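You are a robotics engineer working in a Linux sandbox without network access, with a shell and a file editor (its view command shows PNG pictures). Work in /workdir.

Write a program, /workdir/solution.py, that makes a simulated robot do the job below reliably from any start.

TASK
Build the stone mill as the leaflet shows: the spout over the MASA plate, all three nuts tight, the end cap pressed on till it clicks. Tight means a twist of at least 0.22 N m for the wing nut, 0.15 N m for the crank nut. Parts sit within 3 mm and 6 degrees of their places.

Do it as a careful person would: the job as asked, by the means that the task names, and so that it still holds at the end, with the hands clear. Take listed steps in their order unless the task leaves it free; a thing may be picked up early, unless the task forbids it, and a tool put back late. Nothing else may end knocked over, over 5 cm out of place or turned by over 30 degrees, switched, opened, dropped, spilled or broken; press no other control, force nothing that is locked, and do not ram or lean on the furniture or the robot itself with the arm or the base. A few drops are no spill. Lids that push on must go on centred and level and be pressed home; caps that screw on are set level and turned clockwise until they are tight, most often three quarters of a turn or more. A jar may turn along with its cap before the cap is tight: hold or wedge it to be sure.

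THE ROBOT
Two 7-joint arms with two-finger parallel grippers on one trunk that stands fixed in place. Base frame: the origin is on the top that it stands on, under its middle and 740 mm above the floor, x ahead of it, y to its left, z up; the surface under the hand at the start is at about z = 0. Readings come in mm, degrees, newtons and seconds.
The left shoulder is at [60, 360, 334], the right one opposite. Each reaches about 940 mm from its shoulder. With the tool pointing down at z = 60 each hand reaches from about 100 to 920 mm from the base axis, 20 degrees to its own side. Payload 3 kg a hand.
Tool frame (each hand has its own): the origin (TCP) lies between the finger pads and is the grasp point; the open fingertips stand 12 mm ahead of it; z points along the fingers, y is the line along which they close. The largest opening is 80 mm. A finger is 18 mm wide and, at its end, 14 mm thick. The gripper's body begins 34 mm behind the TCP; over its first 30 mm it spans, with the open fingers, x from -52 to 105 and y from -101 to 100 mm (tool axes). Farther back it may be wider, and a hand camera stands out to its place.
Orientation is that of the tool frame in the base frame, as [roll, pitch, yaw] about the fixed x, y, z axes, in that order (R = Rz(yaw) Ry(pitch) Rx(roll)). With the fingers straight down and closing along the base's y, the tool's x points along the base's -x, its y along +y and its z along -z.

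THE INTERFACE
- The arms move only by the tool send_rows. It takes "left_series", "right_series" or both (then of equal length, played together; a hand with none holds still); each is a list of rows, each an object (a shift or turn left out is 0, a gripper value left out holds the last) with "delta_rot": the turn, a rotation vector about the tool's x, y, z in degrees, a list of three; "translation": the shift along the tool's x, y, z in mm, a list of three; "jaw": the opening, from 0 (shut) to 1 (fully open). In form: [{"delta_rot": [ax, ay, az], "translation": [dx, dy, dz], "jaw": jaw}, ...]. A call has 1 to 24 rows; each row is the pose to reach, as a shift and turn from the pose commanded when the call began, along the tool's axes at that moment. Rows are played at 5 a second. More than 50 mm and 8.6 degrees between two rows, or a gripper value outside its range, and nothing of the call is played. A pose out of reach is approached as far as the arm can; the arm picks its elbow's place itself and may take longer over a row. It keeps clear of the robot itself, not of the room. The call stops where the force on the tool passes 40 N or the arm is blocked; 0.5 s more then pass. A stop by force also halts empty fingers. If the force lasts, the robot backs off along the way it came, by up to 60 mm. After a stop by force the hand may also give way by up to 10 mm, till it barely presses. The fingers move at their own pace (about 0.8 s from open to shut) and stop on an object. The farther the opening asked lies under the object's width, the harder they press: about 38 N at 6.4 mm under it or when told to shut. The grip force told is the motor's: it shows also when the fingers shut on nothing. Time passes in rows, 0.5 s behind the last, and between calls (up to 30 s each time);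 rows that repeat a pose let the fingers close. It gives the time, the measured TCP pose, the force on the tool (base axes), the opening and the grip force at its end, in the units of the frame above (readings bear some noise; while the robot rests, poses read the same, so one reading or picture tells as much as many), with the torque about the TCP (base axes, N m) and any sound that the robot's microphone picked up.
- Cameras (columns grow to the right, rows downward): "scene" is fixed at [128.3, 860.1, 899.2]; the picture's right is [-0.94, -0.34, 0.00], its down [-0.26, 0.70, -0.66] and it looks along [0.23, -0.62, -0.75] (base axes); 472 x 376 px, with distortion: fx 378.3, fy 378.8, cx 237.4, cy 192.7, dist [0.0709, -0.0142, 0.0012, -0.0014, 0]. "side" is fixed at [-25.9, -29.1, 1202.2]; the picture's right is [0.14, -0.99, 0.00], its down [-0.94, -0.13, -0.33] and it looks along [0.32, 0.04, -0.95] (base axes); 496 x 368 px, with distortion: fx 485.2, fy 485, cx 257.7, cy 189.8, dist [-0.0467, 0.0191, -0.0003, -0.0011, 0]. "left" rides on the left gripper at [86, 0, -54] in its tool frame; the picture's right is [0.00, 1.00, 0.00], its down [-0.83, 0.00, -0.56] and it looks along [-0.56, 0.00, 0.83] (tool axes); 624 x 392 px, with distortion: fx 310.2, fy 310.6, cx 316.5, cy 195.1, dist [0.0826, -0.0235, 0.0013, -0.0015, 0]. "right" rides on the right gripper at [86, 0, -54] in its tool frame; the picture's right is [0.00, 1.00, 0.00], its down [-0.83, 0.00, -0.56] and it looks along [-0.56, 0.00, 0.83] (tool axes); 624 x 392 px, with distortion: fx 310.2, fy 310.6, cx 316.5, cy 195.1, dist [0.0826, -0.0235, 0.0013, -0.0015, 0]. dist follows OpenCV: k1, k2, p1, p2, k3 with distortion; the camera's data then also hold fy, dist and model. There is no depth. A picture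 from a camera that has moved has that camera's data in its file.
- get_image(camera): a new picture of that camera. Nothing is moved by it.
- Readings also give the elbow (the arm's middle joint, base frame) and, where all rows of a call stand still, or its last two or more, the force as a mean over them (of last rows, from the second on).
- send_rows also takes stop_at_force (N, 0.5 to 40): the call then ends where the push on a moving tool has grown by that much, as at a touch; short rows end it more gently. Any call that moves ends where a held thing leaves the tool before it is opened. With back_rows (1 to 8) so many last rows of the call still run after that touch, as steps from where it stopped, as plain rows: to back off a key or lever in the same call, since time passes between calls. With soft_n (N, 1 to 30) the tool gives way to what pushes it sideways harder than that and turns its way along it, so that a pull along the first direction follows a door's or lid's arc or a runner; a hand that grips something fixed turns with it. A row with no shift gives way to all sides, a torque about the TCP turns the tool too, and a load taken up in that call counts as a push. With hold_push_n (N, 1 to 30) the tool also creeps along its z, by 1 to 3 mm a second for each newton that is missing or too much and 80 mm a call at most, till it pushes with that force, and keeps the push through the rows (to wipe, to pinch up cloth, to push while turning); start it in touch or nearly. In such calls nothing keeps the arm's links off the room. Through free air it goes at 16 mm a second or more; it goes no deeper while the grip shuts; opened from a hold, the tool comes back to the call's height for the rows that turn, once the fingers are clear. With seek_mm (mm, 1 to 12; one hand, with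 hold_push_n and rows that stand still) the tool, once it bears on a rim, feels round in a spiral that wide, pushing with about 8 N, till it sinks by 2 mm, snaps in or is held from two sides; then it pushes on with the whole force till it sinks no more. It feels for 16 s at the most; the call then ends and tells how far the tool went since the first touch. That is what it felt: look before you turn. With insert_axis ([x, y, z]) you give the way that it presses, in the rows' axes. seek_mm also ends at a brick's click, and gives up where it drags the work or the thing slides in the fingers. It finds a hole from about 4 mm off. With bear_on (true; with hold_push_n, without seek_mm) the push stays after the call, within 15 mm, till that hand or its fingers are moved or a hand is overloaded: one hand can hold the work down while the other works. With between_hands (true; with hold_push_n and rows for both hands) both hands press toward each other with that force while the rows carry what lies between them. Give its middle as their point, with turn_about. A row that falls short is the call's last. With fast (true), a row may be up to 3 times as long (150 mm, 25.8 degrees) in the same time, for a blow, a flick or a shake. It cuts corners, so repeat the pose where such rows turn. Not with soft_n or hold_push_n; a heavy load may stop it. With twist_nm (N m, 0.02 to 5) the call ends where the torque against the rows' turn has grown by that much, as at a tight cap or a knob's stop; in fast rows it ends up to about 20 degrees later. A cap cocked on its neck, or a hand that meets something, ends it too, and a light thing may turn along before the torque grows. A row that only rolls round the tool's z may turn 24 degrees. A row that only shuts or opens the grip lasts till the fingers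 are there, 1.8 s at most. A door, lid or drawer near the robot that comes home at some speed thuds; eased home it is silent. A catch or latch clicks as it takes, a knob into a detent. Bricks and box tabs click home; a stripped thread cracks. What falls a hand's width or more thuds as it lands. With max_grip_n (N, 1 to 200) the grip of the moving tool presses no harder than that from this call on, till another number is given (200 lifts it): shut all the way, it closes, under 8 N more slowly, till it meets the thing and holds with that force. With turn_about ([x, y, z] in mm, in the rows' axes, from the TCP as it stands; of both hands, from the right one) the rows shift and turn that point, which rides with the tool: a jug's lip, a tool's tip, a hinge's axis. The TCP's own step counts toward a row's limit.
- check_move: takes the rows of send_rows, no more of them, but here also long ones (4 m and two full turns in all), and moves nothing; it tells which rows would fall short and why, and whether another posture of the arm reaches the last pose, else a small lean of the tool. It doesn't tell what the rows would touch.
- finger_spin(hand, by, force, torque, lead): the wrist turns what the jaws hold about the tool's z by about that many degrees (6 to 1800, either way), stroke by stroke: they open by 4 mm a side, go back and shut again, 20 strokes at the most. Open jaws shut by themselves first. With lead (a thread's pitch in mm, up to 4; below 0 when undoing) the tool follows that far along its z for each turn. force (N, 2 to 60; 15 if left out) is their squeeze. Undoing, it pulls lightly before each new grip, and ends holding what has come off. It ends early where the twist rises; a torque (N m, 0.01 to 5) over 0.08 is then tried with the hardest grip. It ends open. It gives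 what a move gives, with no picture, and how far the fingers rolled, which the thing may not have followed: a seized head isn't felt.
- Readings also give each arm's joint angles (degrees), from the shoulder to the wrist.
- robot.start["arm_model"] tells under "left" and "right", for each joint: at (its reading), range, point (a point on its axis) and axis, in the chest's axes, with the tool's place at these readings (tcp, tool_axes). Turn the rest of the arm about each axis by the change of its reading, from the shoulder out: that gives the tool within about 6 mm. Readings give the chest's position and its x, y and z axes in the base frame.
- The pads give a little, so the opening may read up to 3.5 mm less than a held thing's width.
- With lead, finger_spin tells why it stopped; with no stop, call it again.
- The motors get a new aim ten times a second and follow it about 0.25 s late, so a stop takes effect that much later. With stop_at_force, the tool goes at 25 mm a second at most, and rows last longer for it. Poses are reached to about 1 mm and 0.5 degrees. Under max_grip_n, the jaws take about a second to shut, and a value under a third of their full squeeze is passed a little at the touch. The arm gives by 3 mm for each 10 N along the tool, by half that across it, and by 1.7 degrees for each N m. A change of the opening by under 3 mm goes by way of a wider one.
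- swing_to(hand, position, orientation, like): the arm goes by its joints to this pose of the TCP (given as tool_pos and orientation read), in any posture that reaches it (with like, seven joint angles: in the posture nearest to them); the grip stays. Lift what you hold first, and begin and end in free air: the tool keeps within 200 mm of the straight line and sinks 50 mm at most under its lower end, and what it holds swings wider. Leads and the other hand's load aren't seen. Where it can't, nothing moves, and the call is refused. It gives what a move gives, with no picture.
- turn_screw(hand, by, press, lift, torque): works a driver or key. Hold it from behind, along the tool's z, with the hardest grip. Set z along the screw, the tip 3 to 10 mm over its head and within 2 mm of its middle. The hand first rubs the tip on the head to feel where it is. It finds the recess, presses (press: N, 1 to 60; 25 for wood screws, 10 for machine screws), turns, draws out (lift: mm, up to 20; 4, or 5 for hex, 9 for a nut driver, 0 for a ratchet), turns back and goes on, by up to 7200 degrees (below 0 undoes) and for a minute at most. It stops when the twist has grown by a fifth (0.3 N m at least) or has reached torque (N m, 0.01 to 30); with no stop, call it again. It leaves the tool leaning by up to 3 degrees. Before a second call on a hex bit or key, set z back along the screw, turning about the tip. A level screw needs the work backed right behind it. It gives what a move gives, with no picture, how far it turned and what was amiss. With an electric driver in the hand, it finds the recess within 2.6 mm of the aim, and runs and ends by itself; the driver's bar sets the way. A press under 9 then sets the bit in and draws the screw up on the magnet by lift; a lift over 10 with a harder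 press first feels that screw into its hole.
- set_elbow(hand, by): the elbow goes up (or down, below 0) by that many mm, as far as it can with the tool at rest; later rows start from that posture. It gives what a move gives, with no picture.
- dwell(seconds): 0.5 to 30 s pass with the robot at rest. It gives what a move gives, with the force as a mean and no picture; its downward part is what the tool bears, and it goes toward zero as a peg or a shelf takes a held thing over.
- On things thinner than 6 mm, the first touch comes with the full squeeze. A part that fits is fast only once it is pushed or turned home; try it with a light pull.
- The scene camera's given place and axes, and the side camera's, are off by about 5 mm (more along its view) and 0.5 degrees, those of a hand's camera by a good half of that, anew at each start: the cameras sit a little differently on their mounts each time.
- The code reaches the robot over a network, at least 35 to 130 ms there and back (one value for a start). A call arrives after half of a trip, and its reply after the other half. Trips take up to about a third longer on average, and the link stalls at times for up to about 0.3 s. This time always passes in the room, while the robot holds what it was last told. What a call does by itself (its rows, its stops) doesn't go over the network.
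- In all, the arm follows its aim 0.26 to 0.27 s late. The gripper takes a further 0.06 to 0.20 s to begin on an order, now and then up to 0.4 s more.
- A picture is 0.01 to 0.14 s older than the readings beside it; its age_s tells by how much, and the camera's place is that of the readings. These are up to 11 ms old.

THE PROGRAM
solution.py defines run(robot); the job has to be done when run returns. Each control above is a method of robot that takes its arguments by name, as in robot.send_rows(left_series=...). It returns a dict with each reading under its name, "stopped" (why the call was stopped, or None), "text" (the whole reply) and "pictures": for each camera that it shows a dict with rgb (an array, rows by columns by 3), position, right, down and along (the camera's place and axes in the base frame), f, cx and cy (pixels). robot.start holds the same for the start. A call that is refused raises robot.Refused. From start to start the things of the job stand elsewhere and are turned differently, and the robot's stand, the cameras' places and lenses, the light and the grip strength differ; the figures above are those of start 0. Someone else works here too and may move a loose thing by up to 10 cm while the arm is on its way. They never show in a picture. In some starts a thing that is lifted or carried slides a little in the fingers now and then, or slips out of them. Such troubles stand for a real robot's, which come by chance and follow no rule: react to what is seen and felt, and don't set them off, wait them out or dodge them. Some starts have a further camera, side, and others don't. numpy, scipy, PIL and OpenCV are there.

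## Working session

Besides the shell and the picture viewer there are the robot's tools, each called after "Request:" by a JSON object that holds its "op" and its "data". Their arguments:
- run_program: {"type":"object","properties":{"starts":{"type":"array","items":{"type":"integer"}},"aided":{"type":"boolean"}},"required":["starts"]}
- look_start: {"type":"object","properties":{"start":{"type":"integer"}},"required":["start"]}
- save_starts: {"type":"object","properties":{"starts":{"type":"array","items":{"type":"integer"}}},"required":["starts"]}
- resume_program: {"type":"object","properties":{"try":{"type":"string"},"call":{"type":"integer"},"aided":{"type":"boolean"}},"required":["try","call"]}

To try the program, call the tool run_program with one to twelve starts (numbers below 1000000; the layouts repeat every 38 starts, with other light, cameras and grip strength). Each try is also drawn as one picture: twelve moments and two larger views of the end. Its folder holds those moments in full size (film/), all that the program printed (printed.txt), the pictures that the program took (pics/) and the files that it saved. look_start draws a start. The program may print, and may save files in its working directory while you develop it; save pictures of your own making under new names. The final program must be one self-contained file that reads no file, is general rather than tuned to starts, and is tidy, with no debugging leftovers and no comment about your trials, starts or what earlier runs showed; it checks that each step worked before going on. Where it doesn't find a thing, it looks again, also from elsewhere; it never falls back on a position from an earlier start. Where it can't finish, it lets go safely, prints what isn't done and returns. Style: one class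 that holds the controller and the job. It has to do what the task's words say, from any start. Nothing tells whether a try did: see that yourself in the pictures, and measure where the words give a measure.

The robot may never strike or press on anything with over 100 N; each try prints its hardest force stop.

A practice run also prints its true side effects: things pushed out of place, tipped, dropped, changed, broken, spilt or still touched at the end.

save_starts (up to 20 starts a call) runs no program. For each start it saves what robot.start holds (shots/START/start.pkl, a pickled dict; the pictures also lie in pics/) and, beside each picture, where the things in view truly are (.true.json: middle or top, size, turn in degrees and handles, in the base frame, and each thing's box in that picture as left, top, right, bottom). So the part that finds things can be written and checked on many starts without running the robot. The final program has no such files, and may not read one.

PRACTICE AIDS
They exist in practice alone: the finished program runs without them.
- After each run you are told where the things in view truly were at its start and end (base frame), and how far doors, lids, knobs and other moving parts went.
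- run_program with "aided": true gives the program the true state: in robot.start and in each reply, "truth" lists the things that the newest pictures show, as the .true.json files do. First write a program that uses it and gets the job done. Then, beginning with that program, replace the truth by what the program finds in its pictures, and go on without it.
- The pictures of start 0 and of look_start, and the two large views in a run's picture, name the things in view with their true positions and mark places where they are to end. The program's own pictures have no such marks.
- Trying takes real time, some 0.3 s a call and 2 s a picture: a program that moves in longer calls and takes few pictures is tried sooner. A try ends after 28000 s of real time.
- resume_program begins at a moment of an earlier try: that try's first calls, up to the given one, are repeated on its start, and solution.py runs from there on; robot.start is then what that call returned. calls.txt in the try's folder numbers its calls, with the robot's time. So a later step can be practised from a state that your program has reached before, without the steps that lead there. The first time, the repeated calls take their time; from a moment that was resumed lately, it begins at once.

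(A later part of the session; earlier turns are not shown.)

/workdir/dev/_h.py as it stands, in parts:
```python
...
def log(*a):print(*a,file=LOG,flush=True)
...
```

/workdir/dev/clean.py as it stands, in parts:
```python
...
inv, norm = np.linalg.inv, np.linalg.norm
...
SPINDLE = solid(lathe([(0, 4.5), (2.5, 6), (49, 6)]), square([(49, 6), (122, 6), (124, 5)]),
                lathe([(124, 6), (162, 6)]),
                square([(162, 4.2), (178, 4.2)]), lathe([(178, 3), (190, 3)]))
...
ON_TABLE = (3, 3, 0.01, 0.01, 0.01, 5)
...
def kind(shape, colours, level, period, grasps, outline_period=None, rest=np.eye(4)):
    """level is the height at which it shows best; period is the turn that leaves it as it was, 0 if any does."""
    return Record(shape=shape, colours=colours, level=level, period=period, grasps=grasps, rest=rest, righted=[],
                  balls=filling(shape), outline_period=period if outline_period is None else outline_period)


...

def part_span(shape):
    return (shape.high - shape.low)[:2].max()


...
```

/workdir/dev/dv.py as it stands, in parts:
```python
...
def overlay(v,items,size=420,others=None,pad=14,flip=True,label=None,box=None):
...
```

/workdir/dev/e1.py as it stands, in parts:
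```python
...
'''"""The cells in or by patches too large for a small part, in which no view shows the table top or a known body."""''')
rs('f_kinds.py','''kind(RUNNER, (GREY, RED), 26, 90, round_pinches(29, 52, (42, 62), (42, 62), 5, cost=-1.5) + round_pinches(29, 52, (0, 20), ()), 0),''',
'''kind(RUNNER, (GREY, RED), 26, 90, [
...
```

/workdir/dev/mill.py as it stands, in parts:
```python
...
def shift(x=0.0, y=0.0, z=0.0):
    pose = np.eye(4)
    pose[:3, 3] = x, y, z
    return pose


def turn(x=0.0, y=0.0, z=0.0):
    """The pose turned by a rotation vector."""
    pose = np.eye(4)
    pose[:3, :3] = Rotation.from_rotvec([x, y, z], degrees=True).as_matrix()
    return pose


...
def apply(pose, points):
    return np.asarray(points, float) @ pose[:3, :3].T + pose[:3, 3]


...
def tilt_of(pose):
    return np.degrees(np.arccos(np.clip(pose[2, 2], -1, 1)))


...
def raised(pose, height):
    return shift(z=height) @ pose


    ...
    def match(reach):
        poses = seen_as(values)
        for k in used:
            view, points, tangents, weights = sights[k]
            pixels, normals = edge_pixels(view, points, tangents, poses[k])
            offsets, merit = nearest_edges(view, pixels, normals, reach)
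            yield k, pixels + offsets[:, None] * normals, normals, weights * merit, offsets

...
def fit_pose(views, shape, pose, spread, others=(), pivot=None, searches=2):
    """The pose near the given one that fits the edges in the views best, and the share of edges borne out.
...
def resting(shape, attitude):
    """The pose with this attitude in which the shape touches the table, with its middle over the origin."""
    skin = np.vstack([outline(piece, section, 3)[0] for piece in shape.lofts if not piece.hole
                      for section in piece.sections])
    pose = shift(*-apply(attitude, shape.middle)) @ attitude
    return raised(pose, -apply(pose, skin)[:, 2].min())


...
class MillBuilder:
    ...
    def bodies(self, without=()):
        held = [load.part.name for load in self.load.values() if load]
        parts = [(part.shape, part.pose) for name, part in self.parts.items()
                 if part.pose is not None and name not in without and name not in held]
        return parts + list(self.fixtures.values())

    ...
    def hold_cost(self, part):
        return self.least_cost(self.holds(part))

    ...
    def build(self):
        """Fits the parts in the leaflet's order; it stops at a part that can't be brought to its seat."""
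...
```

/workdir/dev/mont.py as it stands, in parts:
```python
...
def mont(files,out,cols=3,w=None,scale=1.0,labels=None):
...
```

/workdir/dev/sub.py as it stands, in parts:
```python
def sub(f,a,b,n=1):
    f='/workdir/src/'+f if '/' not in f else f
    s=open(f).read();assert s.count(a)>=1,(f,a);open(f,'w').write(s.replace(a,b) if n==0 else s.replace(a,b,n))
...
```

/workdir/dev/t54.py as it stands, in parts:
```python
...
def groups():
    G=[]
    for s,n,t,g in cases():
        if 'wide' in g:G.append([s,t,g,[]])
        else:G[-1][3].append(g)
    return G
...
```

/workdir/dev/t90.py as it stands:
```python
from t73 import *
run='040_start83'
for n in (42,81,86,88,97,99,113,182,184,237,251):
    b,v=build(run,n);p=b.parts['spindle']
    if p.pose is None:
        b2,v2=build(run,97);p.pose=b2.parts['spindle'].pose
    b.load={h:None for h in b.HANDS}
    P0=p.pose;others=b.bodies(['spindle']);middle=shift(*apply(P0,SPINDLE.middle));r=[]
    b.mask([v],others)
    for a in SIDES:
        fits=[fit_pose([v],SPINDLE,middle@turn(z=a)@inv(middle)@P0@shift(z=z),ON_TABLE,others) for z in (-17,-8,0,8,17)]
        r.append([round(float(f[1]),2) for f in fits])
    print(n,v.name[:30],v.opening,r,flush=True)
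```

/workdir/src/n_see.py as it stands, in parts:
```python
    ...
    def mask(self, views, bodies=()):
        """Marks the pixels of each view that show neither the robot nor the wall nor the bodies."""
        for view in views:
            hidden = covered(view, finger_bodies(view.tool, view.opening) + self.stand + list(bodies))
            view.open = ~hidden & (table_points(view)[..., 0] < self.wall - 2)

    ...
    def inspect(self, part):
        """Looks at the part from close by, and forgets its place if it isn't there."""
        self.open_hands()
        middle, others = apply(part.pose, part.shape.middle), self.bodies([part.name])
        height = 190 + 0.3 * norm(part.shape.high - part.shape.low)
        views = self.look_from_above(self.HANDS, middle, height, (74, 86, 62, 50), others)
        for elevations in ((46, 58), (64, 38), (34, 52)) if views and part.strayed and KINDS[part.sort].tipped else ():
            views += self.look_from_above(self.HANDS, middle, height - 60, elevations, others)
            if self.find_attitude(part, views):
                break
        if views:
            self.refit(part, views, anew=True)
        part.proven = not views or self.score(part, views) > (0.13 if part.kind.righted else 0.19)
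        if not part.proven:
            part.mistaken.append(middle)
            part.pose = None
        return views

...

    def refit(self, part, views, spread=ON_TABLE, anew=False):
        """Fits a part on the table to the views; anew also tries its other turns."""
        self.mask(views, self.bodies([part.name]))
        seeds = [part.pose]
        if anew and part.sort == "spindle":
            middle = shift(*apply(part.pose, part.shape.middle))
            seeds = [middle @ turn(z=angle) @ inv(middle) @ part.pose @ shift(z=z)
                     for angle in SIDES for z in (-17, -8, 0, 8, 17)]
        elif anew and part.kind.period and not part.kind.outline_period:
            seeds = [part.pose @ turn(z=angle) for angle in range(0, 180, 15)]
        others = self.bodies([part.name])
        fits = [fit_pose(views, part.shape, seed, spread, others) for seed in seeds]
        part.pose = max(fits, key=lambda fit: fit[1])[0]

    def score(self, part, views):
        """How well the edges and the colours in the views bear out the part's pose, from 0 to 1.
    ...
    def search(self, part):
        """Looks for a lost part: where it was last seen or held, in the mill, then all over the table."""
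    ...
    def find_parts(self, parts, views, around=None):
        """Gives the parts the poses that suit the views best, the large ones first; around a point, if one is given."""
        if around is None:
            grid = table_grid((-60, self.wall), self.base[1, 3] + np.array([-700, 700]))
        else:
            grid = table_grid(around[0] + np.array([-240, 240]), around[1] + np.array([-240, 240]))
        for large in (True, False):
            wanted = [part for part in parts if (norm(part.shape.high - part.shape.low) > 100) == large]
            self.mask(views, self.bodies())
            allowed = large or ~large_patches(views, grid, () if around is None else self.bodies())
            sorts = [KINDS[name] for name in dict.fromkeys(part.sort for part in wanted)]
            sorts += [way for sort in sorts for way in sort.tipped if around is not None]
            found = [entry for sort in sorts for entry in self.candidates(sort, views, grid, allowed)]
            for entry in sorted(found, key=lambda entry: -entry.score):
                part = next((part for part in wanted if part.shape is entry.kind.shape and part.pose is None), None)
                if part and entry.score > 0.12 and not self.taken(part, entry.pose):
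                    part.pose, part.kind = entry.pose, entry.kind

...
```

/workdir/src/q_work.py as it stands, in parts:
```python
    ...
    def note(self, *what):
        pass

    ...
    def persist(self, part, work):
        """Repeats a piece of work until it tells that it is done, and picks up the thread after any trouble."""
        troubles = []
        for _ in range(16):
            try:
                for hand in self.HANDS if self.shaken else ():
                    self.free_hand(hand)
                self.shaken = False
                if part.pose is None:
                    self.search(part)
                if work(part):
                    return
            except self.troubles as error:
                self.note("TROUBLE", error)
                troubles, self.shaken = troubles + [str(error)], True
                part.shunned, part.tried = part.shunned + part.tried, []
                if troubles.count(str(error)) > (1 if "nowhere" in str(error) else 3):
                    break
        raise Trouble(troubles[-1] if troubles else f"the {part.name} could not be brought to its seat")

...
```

```bash
cd /workdir; grep -h "slipped\|TROUBLE" runs/03[47]_start*/log.txt runs/040_start*/log.txt | sed 's/^ *//' | grep TROUBLE | sort | uniq -c | sort -rn | head -50; for d in runs/034_start* runs/037_start* runs/040_start*; do if ! grep -q "The mill is built" $d/printed.txt; then echo $d; grep -v "^t " $d/printed.txt | tail -6 | cut -c1-150; fi; done
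```

```text
      8 TROUBLE the second wing nut is not where it was
      6 TROUBLE the spindle is not where it was
      5 TROUBLE the crank would not go down
      5 TROUBLE the bed stone is not where it was
      4 TROUBLE there is no place to put the trough down
      4 TROUBLE the spindle would not go down
      4 TROUBLE the second wing nut is nowhere to be seen
      4 TROUBLE no hand can take hold of the spindle
      3 TROUBLE the trough has slid too far in the fingers
      3 TROUBLE the second wing nut slipped out of the fingers
      3 TROUBLE the first wing nut slipped out of the fingers
      2 TROUBLE the spindle slipped out of the fingers
      2 TROUBLE the runner stone has slid too far in the fingers
      2 TROUBLE the fingers missed the first wing nut
      2 TROUBLE the feed worm slipped out of the fingers
      2 TROUBLE the crank slipped out of the fingers
      2 TROUBLE the bush is nowhere to be seen
      2 TROUBLE the bridge is not where it was
      2 TROUBLE the bed stone is nowhere to be seen
      1 TROUBLE there is no free way for the right arm
      1 TROUBLE the trough slipped out of the fingers
      1 TROUBLE the spindle has slid too far in the fingers
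      1 TROUBLE the runner stone would not go down
      1 TROUBLE the runner stone slipped out of the fingers
      1 TROUBLE the runner stone is not where it was
      1 TROUBLE the grip would not go down
      1 TROUBLE the grip slipped out of the fingers
      1 TROUBLE the first wing nut is not where it was
      1 TROUBLE the fingers missed the second wing nut
      1 TROUBLE the end cap slipped out of the fingers
      1 TROUBLE the crank nut would not go down
      1 TROUBLE the crank nut slipped out of the fingers
      1 TROUBLE the bush slipped out of the fingers
      1 TROUBLE the bush is not where it was
      1 TROUBLE the bed stone slipped out of the fingers
      1 TROUBLE no hand can take hold of the feed worm
runs/034_start52
713s the bush is nowhere to be seen
788s the bush is nowhere to be seen
Giving up: the bush is nowhere to be seen.
Not done: bush, first wing nut, second wing nut, crank, crank nut, grip, end cap
runs/034_start59
1019s the second wing nut is not where it was
1142s the second wing nut slipped out of the fingers
1259s the second wing nut is nowhere to be seen
1370s the second wing nut is nowhere to be seen
Giving up: the second wing nut is nowhere to be seen.
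Not done: second wing nut, crank, crank nut, grip, end cap
runs/034_start62
916s the second wing nut is not where it was
998s the second wing nut is nowhere to be seen
1107s the second wing nut is nowhere to be seen
Giving up: the second wing nut is nowhere to be seen.
Not done: second wing nut, crank, crank nut, grip, end cap
runs/037_start70
228s there is no place to put the trough down
230s there is no place to put the trough down
231s there is no place to put the trough down
231s there is no place to put the trough down
Giving up: there is no place to put the trough down.
Not done: trough, bed stone, spindle, runner stone, feed worm, hopper, bridge, bush, first wing nut, second wing nut, crank, crank nut, grip, end cap
runs/037_start72
1304s the crank would not go down
1421s the crank would not go down
1475s the crank slipped out of the fingers
1612s the crank would not go down
Giving up: the crank would not go down.
Not done: crank, crank nut, grip, end cap
runs/037_start79
345s no hand can take hold of the spindle
398s no hand can take hold of the spindle
449s no hand can take hold of the spindle
451s no hand can take hold of the spindle
Giving up: no hand can take hold of the spindle.
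Not done: spindle, runner stone, feed worm, hopper, bridge, bush, first wing nut, second wing nut, crank, crank nut, grip, end cap
runs/040_start117
262s the bed stone slipped out of the fingers
336s the bed stone is nowhere to be seen
407s the bed stone is nowhere to be seen
Giving up: the bed stone is nowhere to be seen.
Not done: bed stone, spindle, runner stone, feed worm, hopper, bridge, bush, first wing nut, second wing nut, crank, crank nut, grip, end cap
runs/040_start83
450s the spindle would not go down
600s the spindle would not go down
729s the spindle would not go down
861s the spindle would not go down
Giving up: the spindle would not go down.
Not done: spindle, runner stone, feed worm, hopper, bridge, bush, first wing nut, second wing nut, crank, crank nut, grip, end cap
```

```bash
cd /workdir/dev; export OMP_NUM_THREADS=1 OPENBLAS_NUM_THREADS=1; cat ov.py; python3 ov.py 040_start117 "141:trough" "143:trough" "145:trough" "147:trough" "153:trough" "157:trough" full c=2; head -5 ../runs/040_start117/calls.txt
```

```text
from dv import *
def shapeof(n):return KINDS[n if n in KINDS else n.split(' ',1)[1]].shape
def show(v,names=None,size=500,full=False,pad=14):
    items=[]
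    for h,l in v.load.items():
        if l and h==v.hand:items.append((l[0],shapeof(l[0]),v.tool@l[1]))
    held=[l[0] for l in v.load.values() if l]
    for n,(P,s) in v.world.items():
        if P is not None and n not in held and (s or (names and n in names)):items.append((n,shapeof(n),P))
    items.append(('base',BASE,v.base))
    if names:items.sort(key=lambda i:i[0] not in names)
    if full:
        im=cv2.resize(np.ascontiguousarray(v.rgb[::-1,::-1,::-1]),None,fx=size/624,fy=size/624,interpolation=cv2.INTER_AREA if size<624 else cv2.INTER_CUBIC)
        cv2.putText(im,v.name[:28],(3,12),0,.42,(255,0,0),1);return im
    return overlay(v,[i[1:] for i in items],size,label=v.name[:30],pad=pad)
def V(run,n):return loadv(glob.glob(f'/workdir/runs/{run}/v{n:03d}_*.pkl')[0])
if __name__=='__main__':
    run=sys.argv[1];ims=[]
    full='full' in sys.argv;size=next((int(a[2:]) for a in sys.argv if a.startswith('s=')),500);cols=next((int(a[2:]) for a in sys.argv if a.startswith('c=')),3)
    for a in sys.argv[2:]:
        if a[0].isdigit():
            n,*names=a.split(':');ims.append(show(V(run,int(n)),names,size,full))
    mont(ims,'/workdir/v/a.png',cols)
1 2.8 s swing_to
2 6.2 s swing_to
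3 8.3 s swing_to
4 8.3 s get_image
5 13.5 s swing_to
```

View /workdir/v/a.png

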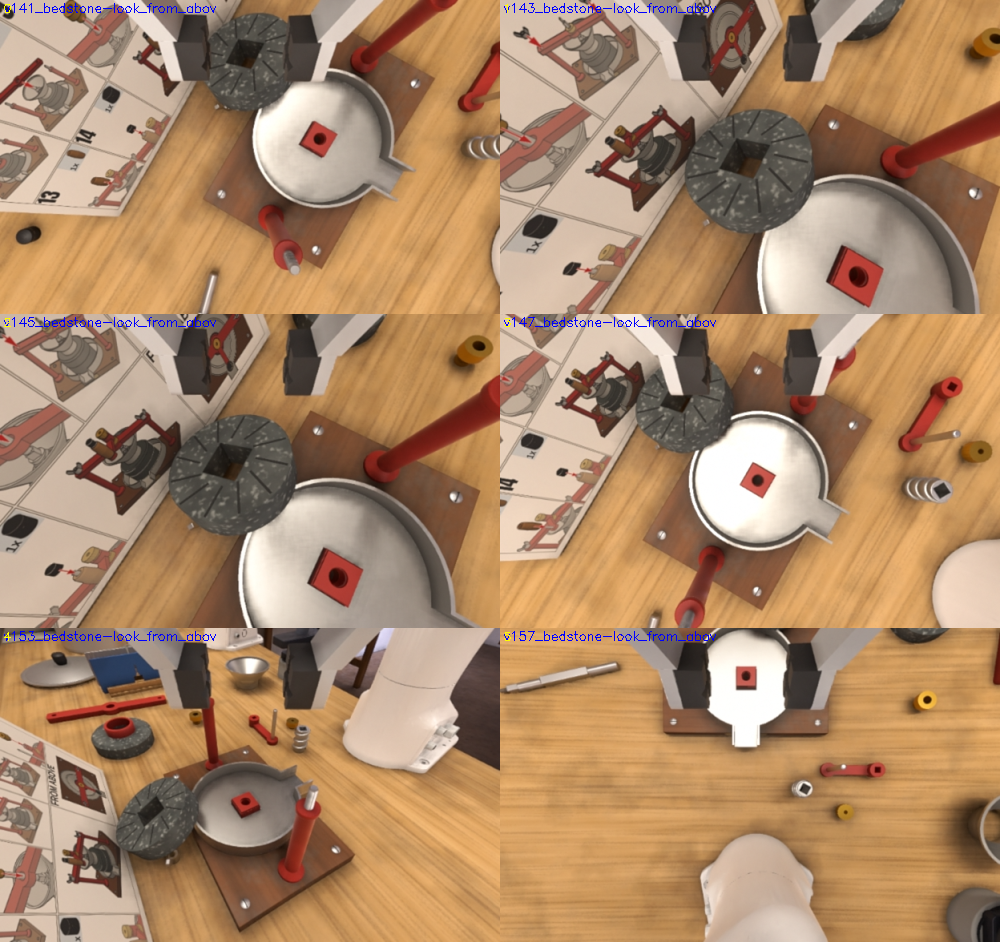

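```bash
cd /workdir; python3 - <<'EOF'
import glob,re,pickle,sys
import numpy as np
for f in sorted(glob.glob('runs/0[234]*_start*/log.txt')):
    L=open(f).read().split('\n');base=None
    for i,l in enumerate(L):
        m=re.match(r'BASE \[\s*([-\d.]+)\s+([-\d.]+)',l)
        if m:base=np.array(list(map(float,m.groups())))
        if 'TROUBLE' in l and 'slipped' in l and base is not None:
            prev=[x for x in L[:i] if '->' in x][-1]
            p=re.search(r'-> \[([^\]]*)\]',prev).group(1).replace(',',' ').split()
            p=np.array(list(map(float,p)))
            nxt=[x for x in L[i+1:] if x.startswith(('INSPECT','PART')) or 'TROUBLE' in x or 'from the side' in x][:2]
            print(f.split('/')[1],l.split('the ')[1][:16].ljust(16),(p-np.r_[base,0]).round(),prev.split()[2],'|',' ; '.join(x.strip()[:60] for x in nxt))
EOF
```

```text
026_start47 crank slipped ou [ 98. 240.  99.] send_ | TROUBLE the left arm was stopped on its way: stopped (left h ; INSPECT crank True 0.54 (array([394.7, 152.8]), np.float64(-
026_start51 bed stone slippe [132. 126. 311.] swing | INSPECT bed stone True 0.73 (array([507.3, 758.3]), np.float ; PART spindle
026_start64 runner stone sli [ 125. -276.  104.] send_ | INSPECT runner stone True 0.61 (array([510.8, 104. ]), np.fl ; PART feed worm
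026_start64 feed worm slippe [ 289. -262.  106.] send_ | TROUBLE the left arm was stopped on its way: stopped (left h ; INSPECT feed worm True 0.41 (array([677.5, 132.2]), np.float
026_start64 bridge slipped o [ 184. -444.   74.] send_ | TROUBLE the left arm was stopped on its way: stopped (left h ; INSPECT bridge True 0.65 (array([532.2, -60.6]), np.float64(
026_start64 crank slipped ou [ -12. -277.  151.] swing | INSPECT crank True 0.58 (array([341. , -26.2]), np.float64(- ; PART crank nut
029_start42 second wing nut  [-264.   80.   75.] send_ | INSPECT second wing nut True 0.29 (array([119.9, 157.5]), np ; PART crank
029_start42 crank nut slippe [ -71. -145.  214.] swing | INSPECT crank nut True 0.61 (array([ 345.9, -135.8]), np.flo ; INSPECT crank nut True 0.62 (array([ 417.1, -155.7]), np.flo
029_start42 crank nut slippe [  29. -226.   53.] swing | INSPECT crank nut True 0.55 (array([ 443.2, -139.7]), np.flo ; INSPECT crank nut True 0.61 (array([ 462.4, -220.5]), np.flo
029_start57 spindle slipped  [-129.   70.   73.] send_ | TROUBLE the left arm fell short of its aim ; TROUBLE the left arm fell short of its aim
032_start41 second wing nut  [  24. -224.   75.] send_ | INSPECT second wing nut True 0.29 (array([410. , 153.1]), np ; PART crank
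032_start41 crank nut slippe [  25. -275.   59.] swing | INSPECT crank nut True 0.6 (array([370.7, 145. ]), np.float6 ; INSPECT crank nut True 0.6 (array([364.6, 145.9]), np.float6
032_start41 crank nut slippe [  28. -281.   94.] swing | INSPECT crank nut True 0.58 (array([399.8, 224.4]), np.float ; TROUBLE the crank nut would not go down
032_start41 end cap slipped  [246. 281.  73.] send_ | INSPECT end cap True 0.57 (array([631.5, 659.7]), np.float64
032_start58 bridge slipped o [ 138. -411.   76.] send_ | INSPECT bridge True 0.65 (array([ 557.7, -281.4]), np.float6 ; PART bush
032_start66 bridge slipped o [ 141. -423.   74.] send_ | INSPECT bridge True 0.73 (array([ 488.3, -261.7]), np.float6 ; PART bush
032_start73 spindle slipped  [-160.  222.   75.] send_ | INSPECT spindle True 0.35 (array([ 66.9, 152.1]), np.float64 ; TROUBLE the spindle is not where it was
033_start46 spindle slipped  [ 139. -327.   75.] send_ | INSPECT spindle True 0.55 (array([421.1,  80.2]), np.float64 ; TROUBLE the spindle slipped out of the fingers
033_start46 spindle slipped  [ 161. -336.  282.] swing | INSPECT spindle True 0.54 (array([450.8,  95.4]), np.float64 ; PART runner stone
033_start46 first wing nut s [ 92. 280.  74.] send_ | INSPECT first wing nut True 0.48 (array([462.1, 653.6]), np. ; INSPECT first wing nut True 0.31 (array([310.3, 150.6]), np.
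034_start54 bush slipped out [  23. -227.   87.] send_ | INSPECT bush True 0.58 (array([ 410.1, -199. ]), np.float64( ; PART first wing nut
034_start54 crank slipped ou [ -36. -293.  165.] swing | INSPECT crank True 0.26 (array([ 355.4, -277.1]), np.float64 ; INSPECT crank True 0.53 (array([ 449.9, -229.9]), np.float64
034_start56 trough slipped o [ -2. 354.  80.] send_ | INSPECT trough True 0.65 (array([316.9, 376.3]), np.float64( ; PART bed stone
034_start56 first wing nut s [ 48. 300.  75.] send_ | INSPECT first wing nut True 0.44 (array([447.8, 282.6]), np. ; INSPECT first wing nut True 0.44 (array([430.5, 271.9]), np.
034_start59 spindle slipped  [-146.   64.   74.] send_ | INSPECT spindle True 0.47 (array([228.7, 140.8]), np.float64 ; PART trough
034_start59 second wing nut  [ 69. 236. 116.] swing | INSPECT second wing nut False None None ; INSPECT second wing nut False None None
034_start61 end cap slipped  [ 63. 337.  73.] send_ | INSPECT end cap True 0.55 (array([447.3, 511.6]), np.float64 ; INSPECT end cap True 0.53 (array([460.7, 479.8]), np.float64
037_start72 second wing nut  [  24. -227.   76.] send_ | INSPECT second wing nut True 0.67 (array([ 410. , -147.1]),  ; PART crank
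037_start72 crank slipped ou [   7. -270.  145.] swing | INSPECT crank True 0.33 (array([ 410.1, -218.9]), np.float64 ; TROUBLE the crank would not go down
037_start76 runner stone sli [  86. -327.  105.] send_ | INSPECT runner stone True 0.58 (array([ 472.2, -247.8]), np. ; PART feed worm
037_start78 first wing nut s [-26. 225.  58.] swing | INSPECT first wing nut True 0.41 (array([336.2, 244.7]), np. ; PART second wing nut
037_start80 first wing nut s [-56. 458.  76.] send_ | INSPECT first wing nut True 0.55 (array([328.5, 540. ]), np. ; PART second wing nut
037_start80 crank nut slippe [-250. -193.   76.] send_ | INSPECT crank nut True 0.47 (array([ 138.5, -115.6]), np.flo ; PART grip
037_start97 spindle slipped  [-146.   63.   75.] send_ | INSPECT spindle True 0.43 (array([229.8, 142.4]), np.float64 ; PART trough
037_start97 grip slipped out [ 62. 381. 110.] send_ | INSPECT grip True 0.24 (array([470.9, 360.8]), np.float64(0. ; INSPECT grip True 0.37 (array([339.5, 255.2]), np.float64(5.
040_start108 feed worm slippe [ 241. -292.  107.] send_ | INSPECT feed worm True 0.43 (array([ 625.3, -213.1]), np.flo ; PART hopper
040_start117 bed stone slippe [ 54.  -2. 264.] swing | INSPECT bed stone False None None ; INSPECT bed stone False None None
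040_start84 feed worm slippe [-158. -126.  192.] swing | INSPECT feed worm False None None ; INSPECT feed worm True 0.23 (array([184. ,  72.5]), np.float
040_start84 second wing nut  [130.  44. 216.] swing | INSPECT second wing nut True 0.43 (array([535. , 456.2]), np ; INSPECT second wing nut True 0.46 (array([401. , 162.3]), np
```

```bash
cd /workdir; cat src/d_vision.py | sed -n 1,288p
```

```text
# ---------------------------------------------------------------- pictures and edges

FINGER = solid(loft([(-36, 20, 9, 12, 0), (-24, 18, 9, 11.5, 0), (-6, 7.5, 8.5, 10, 0), (12, 7, 8, 9.5, 0)]))
OPPONENT = np.array([[0.3, 0.5, 0.2], [0.9, -0.9, 0.0], [0.4, 0.4, -0.8]], np.float32)


def make_view(picture, opening):
    """A picture with its lens, and the camera's pose as it is told."""
    told = shift(*picture["position"])
    told[:3, :3] = Rotation.from_matrix(np.c_[picture["right"], picture["down"], picture["along"]]).as_matrix()
    rgb = np.ascontiguousarray(picture["rgb"][..., :3])
    return Record(rgb=rgb, told=told, camera=told, tool=told @ inv(MOUNT), opening=opening, tints=None,
                  tones=cv2.GaussianBlur(rgb.astype(np.float32) @ OPPONENT.T, (0, 0), 0.6),
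                  focal=np.array([picture["f"], picture.get("fy", picture["f"])], float),
                  centre=np.array([picture["cx"], picture["cy"]], float),
                  lens=np.array(picture.get("dist", np.zeros(5)), float))


def project(view, points):
    """Pixels of points given in the camera's frame."""
    flat = np.clip(points[..., :2] / np.maximum(points[..., 2:], 1), -1.6, 1.6)
    x, y = flat[..., 0], flat[..., 1]
    k1, k2, p1, p2, k3 = view.lens
    r = np.minimum(x * x + y * y, 2)
    gain = 1 + r * (k1 + r * (k2 + r * k3))
    bent = np.stack([x * gain + 2 * p1 * x * y + p2 * (r + 2 * x * x),
                     y * gain + 2 * p2 * x * y + p1 * (r + 2 * y * y)], -1)
    return bent * view.focal + view.centre


def pixels_of(view, points):
    return project(view, apply(inv(view.camera), points))


def rays_of(view, pixels):
    matrix = np.array([[view.focal[0], 0, view.centre[0]], [0, view.focal[1], view.centre[1]], [0, 0, 1]])
    flat = cv2.undistortPoints(np.asarray(pixels, float).reshape(-1, 1, 2), matrix, view.lens)[:, 0]
    return np.c_[flat, np.ones(len(flat))] @ view.camera[:3, :3].T


def on_level(view, pixels, height):
    """Where the pixels' rays meet the level plane at this height."""
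    rays, eye = rays_of(view, pixels), view.camera[:3, 3]
    return eye + rays * ((height - eye[2]) / np.minimum(rays[:, 2:], -1e-3))


def table_points(view):
    """Where each pixel's ray meets the level of the table top."""
    height, width = view.rgb.shape[:2]
    pixels = np.stack(np.meshgrid(np.arange(1.5, width, 4), np.arange(1.5, height, 4)), -1)
    return cv2.resize(on_level(view, pixels, 0).reshape(*pixels.shape[:2], 3), (width, height))


def in_picture(view, pixels, border=3):
    size = np.array(view.rgb.shape[1::-1])
    return ((pixels > border) & (pixels < size - 1 - border)).all(-1)


def sample(image, pixels):
    """The image's values at pixels (n, m, 2)."""
    maps = pixels.astype(np.float32)
    return cv2.remap(image, maps[..., 0], maps[..., 1], cv2.INTER_LINEAR, borderMode=cv2.BORDER_REPLICATE)


def finger_bodies(tool, opening):
    return [(FINGER, tool @ turn(z=angle) @ shift(opening / 2)) for angle in (90, -90)]


def outline(piece, section, spacing):
    """Points round one section of a loft, with their tangents."""
    z, x, hx, hy, r = section
    if hx == hy == 0:
        angle = np.linspace(0, 2 * np.pi, max(12, int(2 * np.pi * r / spacing)), endpoint=False) + 0.05
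        c, s = np.cos(angle), np.sin(angle)
        return np.c_[x + r * c, piece.y + r * s, 0 * c + z], np.c_[-s, c, 0 * c]
    sides = [line((x - hx, piece.y + k * (hy + r), z), (x + hx, piece.y + k * (hy + r), z), spacing) for k in (-1, 1)]
    sides += [line((x + k * (hx + r), piece.y - hy, z), (x + k * (hx + r), piece.y + hy, z), spacing) for k in (-1, 1)]
    return tuple(np.vstack(part) for part in zip(*sides))


def line(start, end, spacing):
    start, end = np.array(start, float), np.array(end, float)
    count = max(1, int(round(norm(end - start) / spacing)))
    shares = (np.arange(count)[:, None] + 0.5) / count
    return start + shares * (end - start), np.tile(unit(end - start), (count, 1))


def creases(shape):
    """The shape's sharp edges: points, tangents, the normals of both faces and the inner angle."""
    if shape.edges is None:
        pieces = []
        for piece in shape.lofts:
            spacing = np.clip(piece.sections[:, 2:].max() / 8, 1.2, 5)
            pieces += [outline(piece, section, spacing) for section in piece.sections]
            if not piece.sections[:, 4].any():
                for a, b in product((-1, 1), repeat=2):
                    corners = [(x + a * hx, piece.y + b * hy, z) for z, x, hx, hy, _ in piece.sections]
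                    pieces += [line(p, q, spacing) for p, q in zip(corners, corners[1:])]
        points, tangents = (np.vstack(part) for part in zip(*pieces))
        across = unit(np.cross(tangents, (0.31, 0.57, 0.76)))
        basis = np.stack([across, np.cross(tangents, across)], 1)

        def direction(angle):
            return np.stack([np.cos(angle), np.sin(angle)], -1) @ basis

        angles = np.arange(60) * np.pi / 30
        inside = distance(shape, points[:, None] + 0.25 * direction(angles[None])) < 0
        begins = inside & ~np.roll(inside, 1, 1)
        first, span = angles[begins.argmax(1)] - np.pi / 60, inside.mean(1) * 2 * np.pi
        normals = direction(np.c_[first - np.pi / 2, first + span + np.pi / 2])
        keep = (begins.sum(1) == 1) & (np.abs(span - np.pi) > 0.15)
        shape.edges = points[keep], tangents[keep], normals[keep], np.degrees(span[keep])
    return shape.edges


def contours(shape, eye):
    """Points, tangents and normals where the round sides turn away from the eye."""
    found = [np.zeros((3, 0, 3))]
    for piece in shape.lofts:
        if piece.hole or piece.sections[:, 2:4].any():
            continue
        for (z0, x, _, _, r0), (z1, _, _, _, r1) in zip(piece.sections, piece.sections[1:]):
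            z, r = line((z0, r0, 0), (z1, r1, 0), np.clip((z1 - z0) / 14, 1.2, 4))[0].T[:2]
            slope, dx, dy = (r1 - r0) / (z1 - z0), eye[0] - x, eye[1] - piece.y
            cosine = (r0 + slope * (eye[2] - z0)) / max(np.hypot(dx, dy), 1e-6)
            for side in (-1, 1) * bool(abs(cosine) < 1):
                angle = np.arctan2(dy, dx) + side * np.arccos(cosine)
                c, s, ones = np.cos(angle), np.sin(angle), np.ones((len(z), 1))
                found.append(np.array([np.c_[x + r * c, piece.y + r * s, z],
                                       ones * unit(np.array([slope * c, slope * s, 1])),
                                       ones * unit(np.array([c, s, -slope]))]))
    points, tangents, normals = np.concatenate(found, 1)
    keep = distance(shape, points + 0.2 * normals) > 0.05
    keep &= distance(shape, points - 0.2 * normals) < 0
    return points[keep], tangents[keep], normals[keep]


def unhidden(points, eye, bodies):
    """Which points the eye sees past the bodies."""
    rays, ranges = unit(eye - points), norm(eye - points, axis=1)
    clear = np.ones(len(points), bool)
    for shape, pose in bodies:
        origin, ray = (points - pose[:3, 3]) @ pose[:3, :3], rays @ pose[:3, :3]
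        ends = (np.array([shape.low, shape.high])[:, None] - origin) / np.where(np.abs(ray) < 1e-9, 1e-9, ray)
        gone, last = np.maximum(ends.min(0).max(1), 0.6), np.minimum(ends.max(0).min(1), ranges)
        for _ in range(40):
            going = np.flatnonzero(clear & (gone < last))
            if not len(going):
                break
            gap = distance(shape, origin[going] + gone[going, None] * ray[going])
            clear[going[gap < 0]] = False
            gone[going] += np.maximum(gap, 1.2)
    return clear


def seen_edges(view, shape, seen_as, others=()):
    """Points, tangents and weights of the edges that show of a shape at this pose in the camera's frame."""
    eye = inv(seen_as)[:3, 3]
    points, tangents, normals, inner = creases(shape)
    facing = (normals * unit(eye - points)[:, None]).sum(-1) > 0.03
    sharpness = np.clip((np.abs(inner - 180) - 25) / 65, 0, 1)
    weights = np.where(inner < 180, np.where(facing.all(1), 0.7 * sharpness, facing.any(1)),
                       0.3 * sharpness * facing.all(1))
    weights = weights * np.where(points[:, 2] < shape.low[2] + 0.1, 0.5, 1)
    more_points, more_tangents, more_normals = contours(shape, eye)
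    outward = np.vstack([unit(normals.sum(1)), more_normals])
    points, tangents = np.vstack([points, more_points]), np.vstack([tangents, more_tangents])
    weights = np.r_[weights, np.ones(len(more_points))]
    weights *= np.minimum(1.3 * norm(np.cross(tangents, unit(eye - points)), axis=1), 1)
    keep = (weights > 0.1) & in_picture(view, project(view, apply(seen_as, points)))
    back = inv(view.camera @ seen_as)
    bodies = [(shape, np.eye(4))] + [(other, back @ pose) for other, pose in others]
    keep[keep] = unhidden(points[keep] + 0.3 * outward[keep], eye, bodies)
    return points[keep], tangents[keep], weights[keep]


def edge_pixels(view, points, tangents, seen_as):
    """Pixels of edge points and the unit normals of the edges in the picture."""
    pixels = project(view, apply(seen_as, points))
    along = unit(project(view, apply(seen_as, points + 0.1 * tangents)) - pixels)
    return pixels, along[..., ::-1] * (1, -1)


def edge_profiles(view, pixels, normals, reach):
    """Offsets along the normals, and how strong an edge of that direction lies at each."""
    offsets = np.arange(-reach - 1, reach + 1.01, 0.5)
    spots = pixels[:, None] + offsets[:, None] * normals[:, None]
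    before, middle, after = (sample(view.tones, spots + k * normals[:, None, ::-1] * (1, -1)) for k in (-1, 0, 1))
    tones = (before + middle + after) / 3
    level = ndimage.uniform_filter1d(tones[..., 0], 9, axis=1)[:, 1:-1] + 25
    across = norm(tones[:, 2:] - tones[:, :-2], axis=2)
    return offsets[1:-1], np.maximum(across - 0.25 * norm(after - before, axis=2)[:, 1:-1], 0) / level


def edge_merits(view, pixels, normals, reach):
    """Offsets along the normals, how surely an edge lies at each (0 to 1), and the profiles that tell so."""
    offsets, strength = edge_profiles(view, pixels, normals, reach)
    left, middle, right = strength[:, :-2], strength[:, 1:-1], strength[:, 2:]
    merit = middle ** 2 / (middle ** 2 + 0.04 ** 2) * (middle >= left) * (middle > right)
    return offsets[1:-1], merit, (left, middle, right)


def nearest_edges(view, pixels, normals, reach):
    """For each pixel the offset of the likeliest edge within reach, and its strength from 0 to 1."""
    offsets, merit, profiles = edge_merits(view, pixels, normals, reach)
    best = (merit * (profiles[1] + 0.1) ** 0.3 * np.exp(-(offsets / (0.8 * reach)) ** 2)).argmax(1)
    a, b, c, merit = (values[np.arange(len(best)), best] for values in (*profiles, merit))
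    return offsets[best] + 0.25 * np.clip((c - a) / np.maximum(2 * b - a - c, 1e-6), -1, 1), merit


def search_edges(sights, seen_as, spread):
    """The values, anywhere within the spread, that lay the most edges onto edges: a narrowing random search."""
    random, skip = np.random.default_rng(0), sum(len(sight[1]) for sight in sights) // 400 + 1
    sights = [(view, *(part[::skip] for part in edges)) for view, *edges in sights]
    poses = [seen_as(0.01 * step) for step in np.vstack([0 * spread, np.diag(spread)])]
    lines = [edge_pixels(view, points, tangents, pose) for (view, points, tangents, _), pose in zip(sights, poses[0])]
    slopes = np.hstack([[100 * ((project(sight[0], apply(moved[k], sight[1])) - pixels) * normals).sum(1)
                         for moved in poses[1:]]
                        for k, (sight, (pixels, normals)) in enumerate(zip(sights, lines))]).astype(np.float32)
    reach = int(np.clip(2.5 * np.percentile(norm(slopes, axis=0), 80), 3, 40))
    merits = [edge_merits(sight[0], *line, reach) for sight, line in zip(sights, lines)]
    merit = np.vstack([m * np.minimum(profiles[1] / 0.25, 1) ** 0.3 for _, m, profiles in merits])
    weights, middle = np.concatenate([sight[3] for sight in sights]), merit.shape[1] // 2
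    shape = np.linalg.eigh(slopes * weights @ slopes.T / weights.sum())
    best, step = np.zeros((1, len(spread))), 1e3
    for blur in np.geomspace(max(reach / 9, 1.2), 0.8, 4):
        bell = np.exp(-(np.arange(-int(4 * blur), int(4 * blur) + 1) / (2 * blur)) ** 2)
        near = np.exp(ndimage.grey_dilation(np.log(merit + 1e-3), structure=np.log(bell)[None],
                                            mode="constant", cval=-7))
        near = np.pad(near * weights[:, None] / weights.sum(), ((0, 0), (1, 1)))
        sizes = np.minimum(1.1, step / np.sqrt(np.maximum(shape[0], 1e-9)))
        trials = np.vstack([best, best[random.integers(len(best), size=1500)]
                            + random.normal(size=(1500, len(spread))) * sizes @ shape[1].T])
        cells = np.clip(2 * (trials.astype(np.float32) @ slopes) + middle + 1.5, 0, near.shape[1] - 1).astype(np.int32)
        scores = near.ravel()[cells + near.shape[1] * np.arange(len(near))].sum(1) - (trials ** 2).sum(1) / 100
        best, step = trials[np.argsort(-scores)[:20]], 0.7 * blur
    return best[0] * spread


def fit_edges(sights, seen_as, spread, reaches, start=0.0):
    """Finds the values that lay edges best onto pictures.

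    sights holds (view, edge points, tangents, weights); seen_as(values) gives each sight's pose in its
    camera's frame. The values are expected within spread of zero. Returns them with the
    share of each sight's edges that is borne out.
    """
    spread = np.array(spread, float)
    values = np.zeros(len(spread)) + start
    used = [k for k, sight in enumerate(sights) if len(sight[1])]

    def match(reach):
        poses = seen_as(values)
        for k in used:
            view, points, tangents, weights = sights[k]
            pixels, normals = edge_pixels(view, points, tangents, poses[k])
            offsets, merit = nearest_edges(view, pixels, normals, reach)
            yield k, pixels + offsets[:, None] * normals, normals, weights * merit, offsets

    for reach in np.repeat(reaches, 2) if used else ():
        matches = list(match(reach))

        def misses(trial):
            poses = seen_as(trial)
            return np.concatenate([((project(sights[k][0], apply(poses[k], sights[k][1])) - found) * normals).sum(1)
                                   for k, found, normals, _, _ in matches])

        trust = np.concatenate([m[3] for m in matches])
        miss = misses(values)
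        slopes = np.array([misses(values + 0.01 * step) - miss for step in np.eye(len(values))]).T / 0.01
        change = np.zeros(len(values))
        for _ in range(5):
            weight = 0.25 * trust / (1 + ((miss + slopes @ change) / (0.3 * reach)) ** 2) ** 2
            change = -np.linalg.solve(slopes.T @ (weight[:, None] * slopes) + np.diag(spread ** -2.0),
                                      slopes.T @ (weight * miss) + values / spread ** 2)
        values = values + change
    support = np.zeros(len(sights))
    for k, _, _, trust, offsets in match(2):
        support[k] = (trust * np.exp(-(offsets / 0.9) ** 2)).sum() / (sights[k][3].sum() + 1)
    return values, support


def viewpoint(target, away, elevation=90.0, bearing=0.0):
    """The tool pose whose camera looks at the target from so far away, facing along the bearing."""
    facing = turn(z=bearing) @ turn(y=elevation - 55.77) @ DOWN @ MOUNT
    facing[:3, 3] = np.array(target) - away * facing[:3, 2]
    return facing @ inv(MOUNT)
```

```bash
cd /workdir/dev; export OMP_NUM_THREADS=1 OPENBLAS_NUM_THREADS=1; cat > t91.py <<'EOF'
from t73 import *
run='040_start117'
def find_lean(self,part,views):
    place,others=shift(*apply(part.pose,part.shape.middle)[:2]),self.bodies([part.name])
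    self.mask(views,others)
    seeds=[place@raised(resting(part.shape,turn(z=way)@turn(y=lean)@turn(z=-way)@part.pose),4)
           for lean in (12,28) for way in range(0,360,45)]
    fits=[fit_pose(views,part.shape,seed,(8,8,6,7,7,5),others,shift(*apply(seed,part.shape.middle))) for seed in seeds]
    print(np.round([f[1] for f in fits],2))
    part.pose=max(fits,key=lambda fit:fit[1])[0]
ims=[]
for n,vs in ((143,(143,)),(143,(143,153)),(145,(145,)),(145,(145,153))):
    b,v=build(run,n);p=b.parts['bed stone'];views=[V(run,k) for k in vs];t=time.time()
    for x in views:x.tints=None
    print('start',apply(p.pose,p.shape.middle));b.refit(p,views,anew=True);print('level',b.score(p,views),apply(p.pose,p.shape.middle))
    find_lean(b,p,views);print('lean',b.score(p,views),apply(p.pose,p.shape.middle),tilt_of(p.pose),time.time()-t)
    b.refit(p,views,(2,2,2,2,2,5),anew=True);print('anew',b.score(p,views),apply(p.pose,p.shape.middle),tilt_of(p.pose),time.time()-t)
    ims.append(overlay(views[0],[(p.shape,p.pose)],400))
    print('hold',b.hold_cost(p))
mont(ims,'/workdir/v/a.png',4)
EOF
time python3 t91.py
```

```text
start [513.74 334.77  15.1 ]
level 0.1472449967328836 [510.69 338.21  15.1 ]
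[0.44 0.22 0.22 0.23 0.22 0.24 0.24 0.26 0.52 0.2  0.28 0.23 0.23 0.24 0.26 0.46]
lean 0.4226917190886551 [502.02 345.82  37.7 ] 25.999274871164808 1.4489076137542725
anew 0.4541497684487183 [502.01 345.76  37.59] 25.93189108409667 1.9422714710235596
hold 0.08628845974786425
start [513.74 334.77  15.1 ]
level 0.10912785262868228 [513.17 334.42  15.1 ]
[0.23 0.22 0.19 0.18 0.16 0.18 0.19 0.2  0.46 0.15 0.18 0.19 0.14 0.2  0.21 0.46]
lean 0.3694072179514951 [502.05 345.76  38.11] 26.18231349318933 2.799250841140747
anew 0.5698682871354857 [501.86 345.86  38.02] 25.951047685459788 3.5884666442871094
hold 0.08973898210797773
start [495.39 335.61  15.1 ]
level 0.12420616120879938 [495.29 335.74  15.1 ]
[0.75 0.23 0.25 0.22 0.2  0.23 0.2  0.74 0.75 0.26 0.23 0.26 0.17 0.21 0.18 0.74]
lean 0.5770898940434696 [501.8  345.68  37.66] 25.684635345287955 1.5356640815734863
anew 0.5902069520924335 [501.83 345.66  37.5 ] 25.653306641700112 2.0472609996795654
hold 0.08913030506798422
start [495.39 335.61  15.1 ]
level 0.12922445975184793 [495.91 335.8   15.1 ]
[0.26 0.25 0.23 0.24 0.2  0.21 0.19 0.25 0.5  0.22 0.19 0.18 0.19 0.21 0.2  0.49]
lean 0.3939714307009998 [501.93 345.66  37.93] 26.125725970022565 2.659836769104004
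anew 0.5068074325449374 [501.88 345.71  38.  ] 25.982733332964106 3.3956077098846436
hold 0.0871274815743745
real	0m12.348s
user	0m12.159s
sys	0m0.162s
```

```bash
cd /workdir; diff -r src dev/src_bak_040; ls runs | tail -3
```

```text
diff -r src/n_see.py dev/src_bak_040/n_see.py
65,70d64
<     def open_hands(self):
<         """Takes empty fingers out of their camera's view, where there is room for that."""
<         for hand in self.HANDS:
<             if not self.load[hand] and self.opening(hand) < 70 and self.hand_gaps(self.tool(hand)[None], 80)[0] > 3:
<                 self.set_jaws(hand, 80)
< 
73d66
<         self.open_hands()
111c104
<                      for angle in SIDES for z in (-17, -8, 0, 8, 17)]
---
>                      for angle in SIDES for z in (-12, 0, 12)]
131d123
<         self.open_hands()
diff -r src/q_work.py dev/src_bak_040/q_work.py
167,170c167,168
<             return
<         self.confirm(part, [self.look(hand)], ON_TABLE)
<         if part.strayed and part.sort == "spindle":
<             self.inspect(part)
---
>         else:
>             self.confirm(part, [self.look(hand)], ON_TABLE)
273d270
<         load.part.strayed |= load.part.sort == "spindle"
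040_start88
040_start91
040_start92
```

```bash
cd /workdir; cat > /tmp/e4.py <<'EOF'
import sys;sys.path.insert(0,'/workdir/dev')
from sub import *
sub('n_see.py','''        part.proven = not views or self.score(part, views) > (0.13 if part.kind.righted else 0.19)
''','''        part.proven = not views or self.score(part, views) > (0.13 if part.kind.righted else 0.19)
        if not part.proven and part.strayed and is_large(part.shape):
            part.proven = self.find_lean(part, views)
''')
sub('n_see.py','''    def refit(self, part, views, spread=ON_TABLE, anew=False):''','''    def find_lean(self, part, views):
        """Tells if the part has come to rest askew, with one side up on something, and fits it so."""
        place, others = shift(*apply(part.pose, part.shape.middle)[:2], 4), self.bodies([part.name])
        seeds = [place @ resting(part.shape, turn(z=way) @ turn(y=lean) @ turn(z=-way) @ part.pose)
                 for lean, way in product((12, 28), range(0, 360, 45))]
        fits = [fit_pose(views, part.shape, seed, (8, 8, 6, 7, 7, 5), others, shift(*apply(seed, part.shape.middle)))
                for seed in seeds]
        part.pose = max(fits, key=lambda fit: fit[1])[0]
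        self.refit(part, views, (2, 2, 2, 2, 2, 5), anew=True)
        self.note("lean", tilt_of(part.pose), self.score(part, views))
        return self.score(part, views) > 0.35

    def refit(self, part, views, spread=ON_TABLE, anew=False):''')
sub('n_see.py','''            middle = shift(*apply(part.pose, part.shape.middle))
            seeds = [middle @ turn(z=angle) @ inv(middle) @ part.pose @ shift(z=z)
''','''            seeds = [part.pose @ shift(*SPINDLE.middle) @ turn(x=angle) @ shift(*-SPINDLE.middle) @ shift(z=z)
''')
sub('n_see.py','if (norm(part.shape.high - part.shape.low) > 100) == large]','if is_large(part.shape) == large]')
sub('f_kinds.py','''def part_span(shape):''','''def is_large(shape):
    return norm(shape.high - shape.low) > 100


def part_span(shape):''')
sub('q_work.py','''                self.note("TROUBLE", error)
''','''                self.note("TROUBLE", error)
                print(f"Setback: {error}.")
''')
EOF
python3 /tmp/e4.py; python3 dev/build.py; awk 'length>120' dev/clean.py; python3 dev/lint.py; python3 dev/undef.py; cd dev; export OMP_NUM_THREADS=1 OPENBLAS_NUM_THREADS=1
cat > t92.py <<'EOF'
# false positives: every rejected inspect of a strayed large part in the logged runs
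from t73 import *
import re
for f in sorted(glob.glob('/workdir/runs/0[34]*_start*/log.txt')):
    run=f.split('/')[-2];L=open(f).read().split('\n');seen=False
    for i,l in enumerate(L):
        m=re.match(r'INSPECT (trough|bed stone|runner stone|hopper|bridge|spindle|crank) False',l)
        if m:
            n=int(re.search(r'#(\d+) look',[x for x in L[:i] if ' look ' in x][-1]).group(1))
            try:b,v=build(run,n)
            except Exception as e:print(run,n,e);continue
            p=b.parts[m.group(1)]
            if p.pose is None:continue
            b.refit(p,[v],anew=True);s0=b.score(p,[v]);ok=b.find_lean(p,[v])
            print(run,n,p.name,round(s0,2),ok,np.round(b.out[-1],2),apply(p.pose,p.shape.middle),flush=True)
EOF
time python3 t92.py; python3 t90.py | head -3
```

```text
never called __init__
2546 lines; longest 120 ; >130: 0 >120: 0
unknown attrs {'shape'}
032_start41 77 spindle 0.0 False [82.84  0.01] [ 426.83 -117.19   25.78]
034_start54 74 spindle 0.01 False [88.67  0.  ] [ 403.2  -479.25    8.94]
037_start72 32 spindle 0.08 False [98.06  0.13] [620.68 633.27  19.47]
037_start90 77 spindle 0.01 False [87.47  0.  ] [ 401.43 -530.08   11.35]
040_start117 143 bed stone 0.15 True [25.93  0.45] [502.01 345.76  37.59]
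040_start117 145 bed stone 0.12 True [25.65  0.59] [501.83 345.66  37.5 ]
040_start117 187 bed stone 0.12 True [25.6   0.55] [502.39 345.66  37.7 ]
040_start117 189 bed stone 0.12 True [25.65  0.59] [501.87 345.45  37.2 ]
040_start84 70 spindle 0.1 False [90.26  0.08] [ 427.41 -154.81   11.73]
040_start86 86 spindle 0.01 False [91.56  0.  ] [ 397.24 -628.05    3.86]
040_start92 74 spindle 0.01 False [89.76  0.  ] [ 404.13 -481.72    9.94]
42 v042_spindle-look_from_above 80.1 [[0.55, 0.58, 0.7, 0.57, 0.49], [0.45, 0.46, 0.48, 0.51, 0.54]]
81 v081_spindle-come_down 22.6 [[0.47, 0.49, 0.57, 0.46, 0.44], [0.4, 0.4, 0.39, 0.38, 0.45]]
86 v086_spindle-look_from_above 22.6 [[0.62, 0.6, 0.59, 0.57, 0.53], [0.63, 0.65, 0.67, 0.7, 0.81]]
real	0m22.083s
user	0m21.186s
sys	0m0.632s
Traceback (most recent call last):
  File "/workdir/dev/t90.py", line 13, in <module>
    print(n,v.name[:30],v.opening,r,flush=True)
    ~~~~~^^^^^^^^^^^^^^^^^^^^^^^^^^^^^^^^^^^^^^
BrokenPipeError: [Errno 32] Broken pipe
Exception ignored on flushing sys.stdout:
BrokenPipeError: [Errno 32] Broken pipe
```

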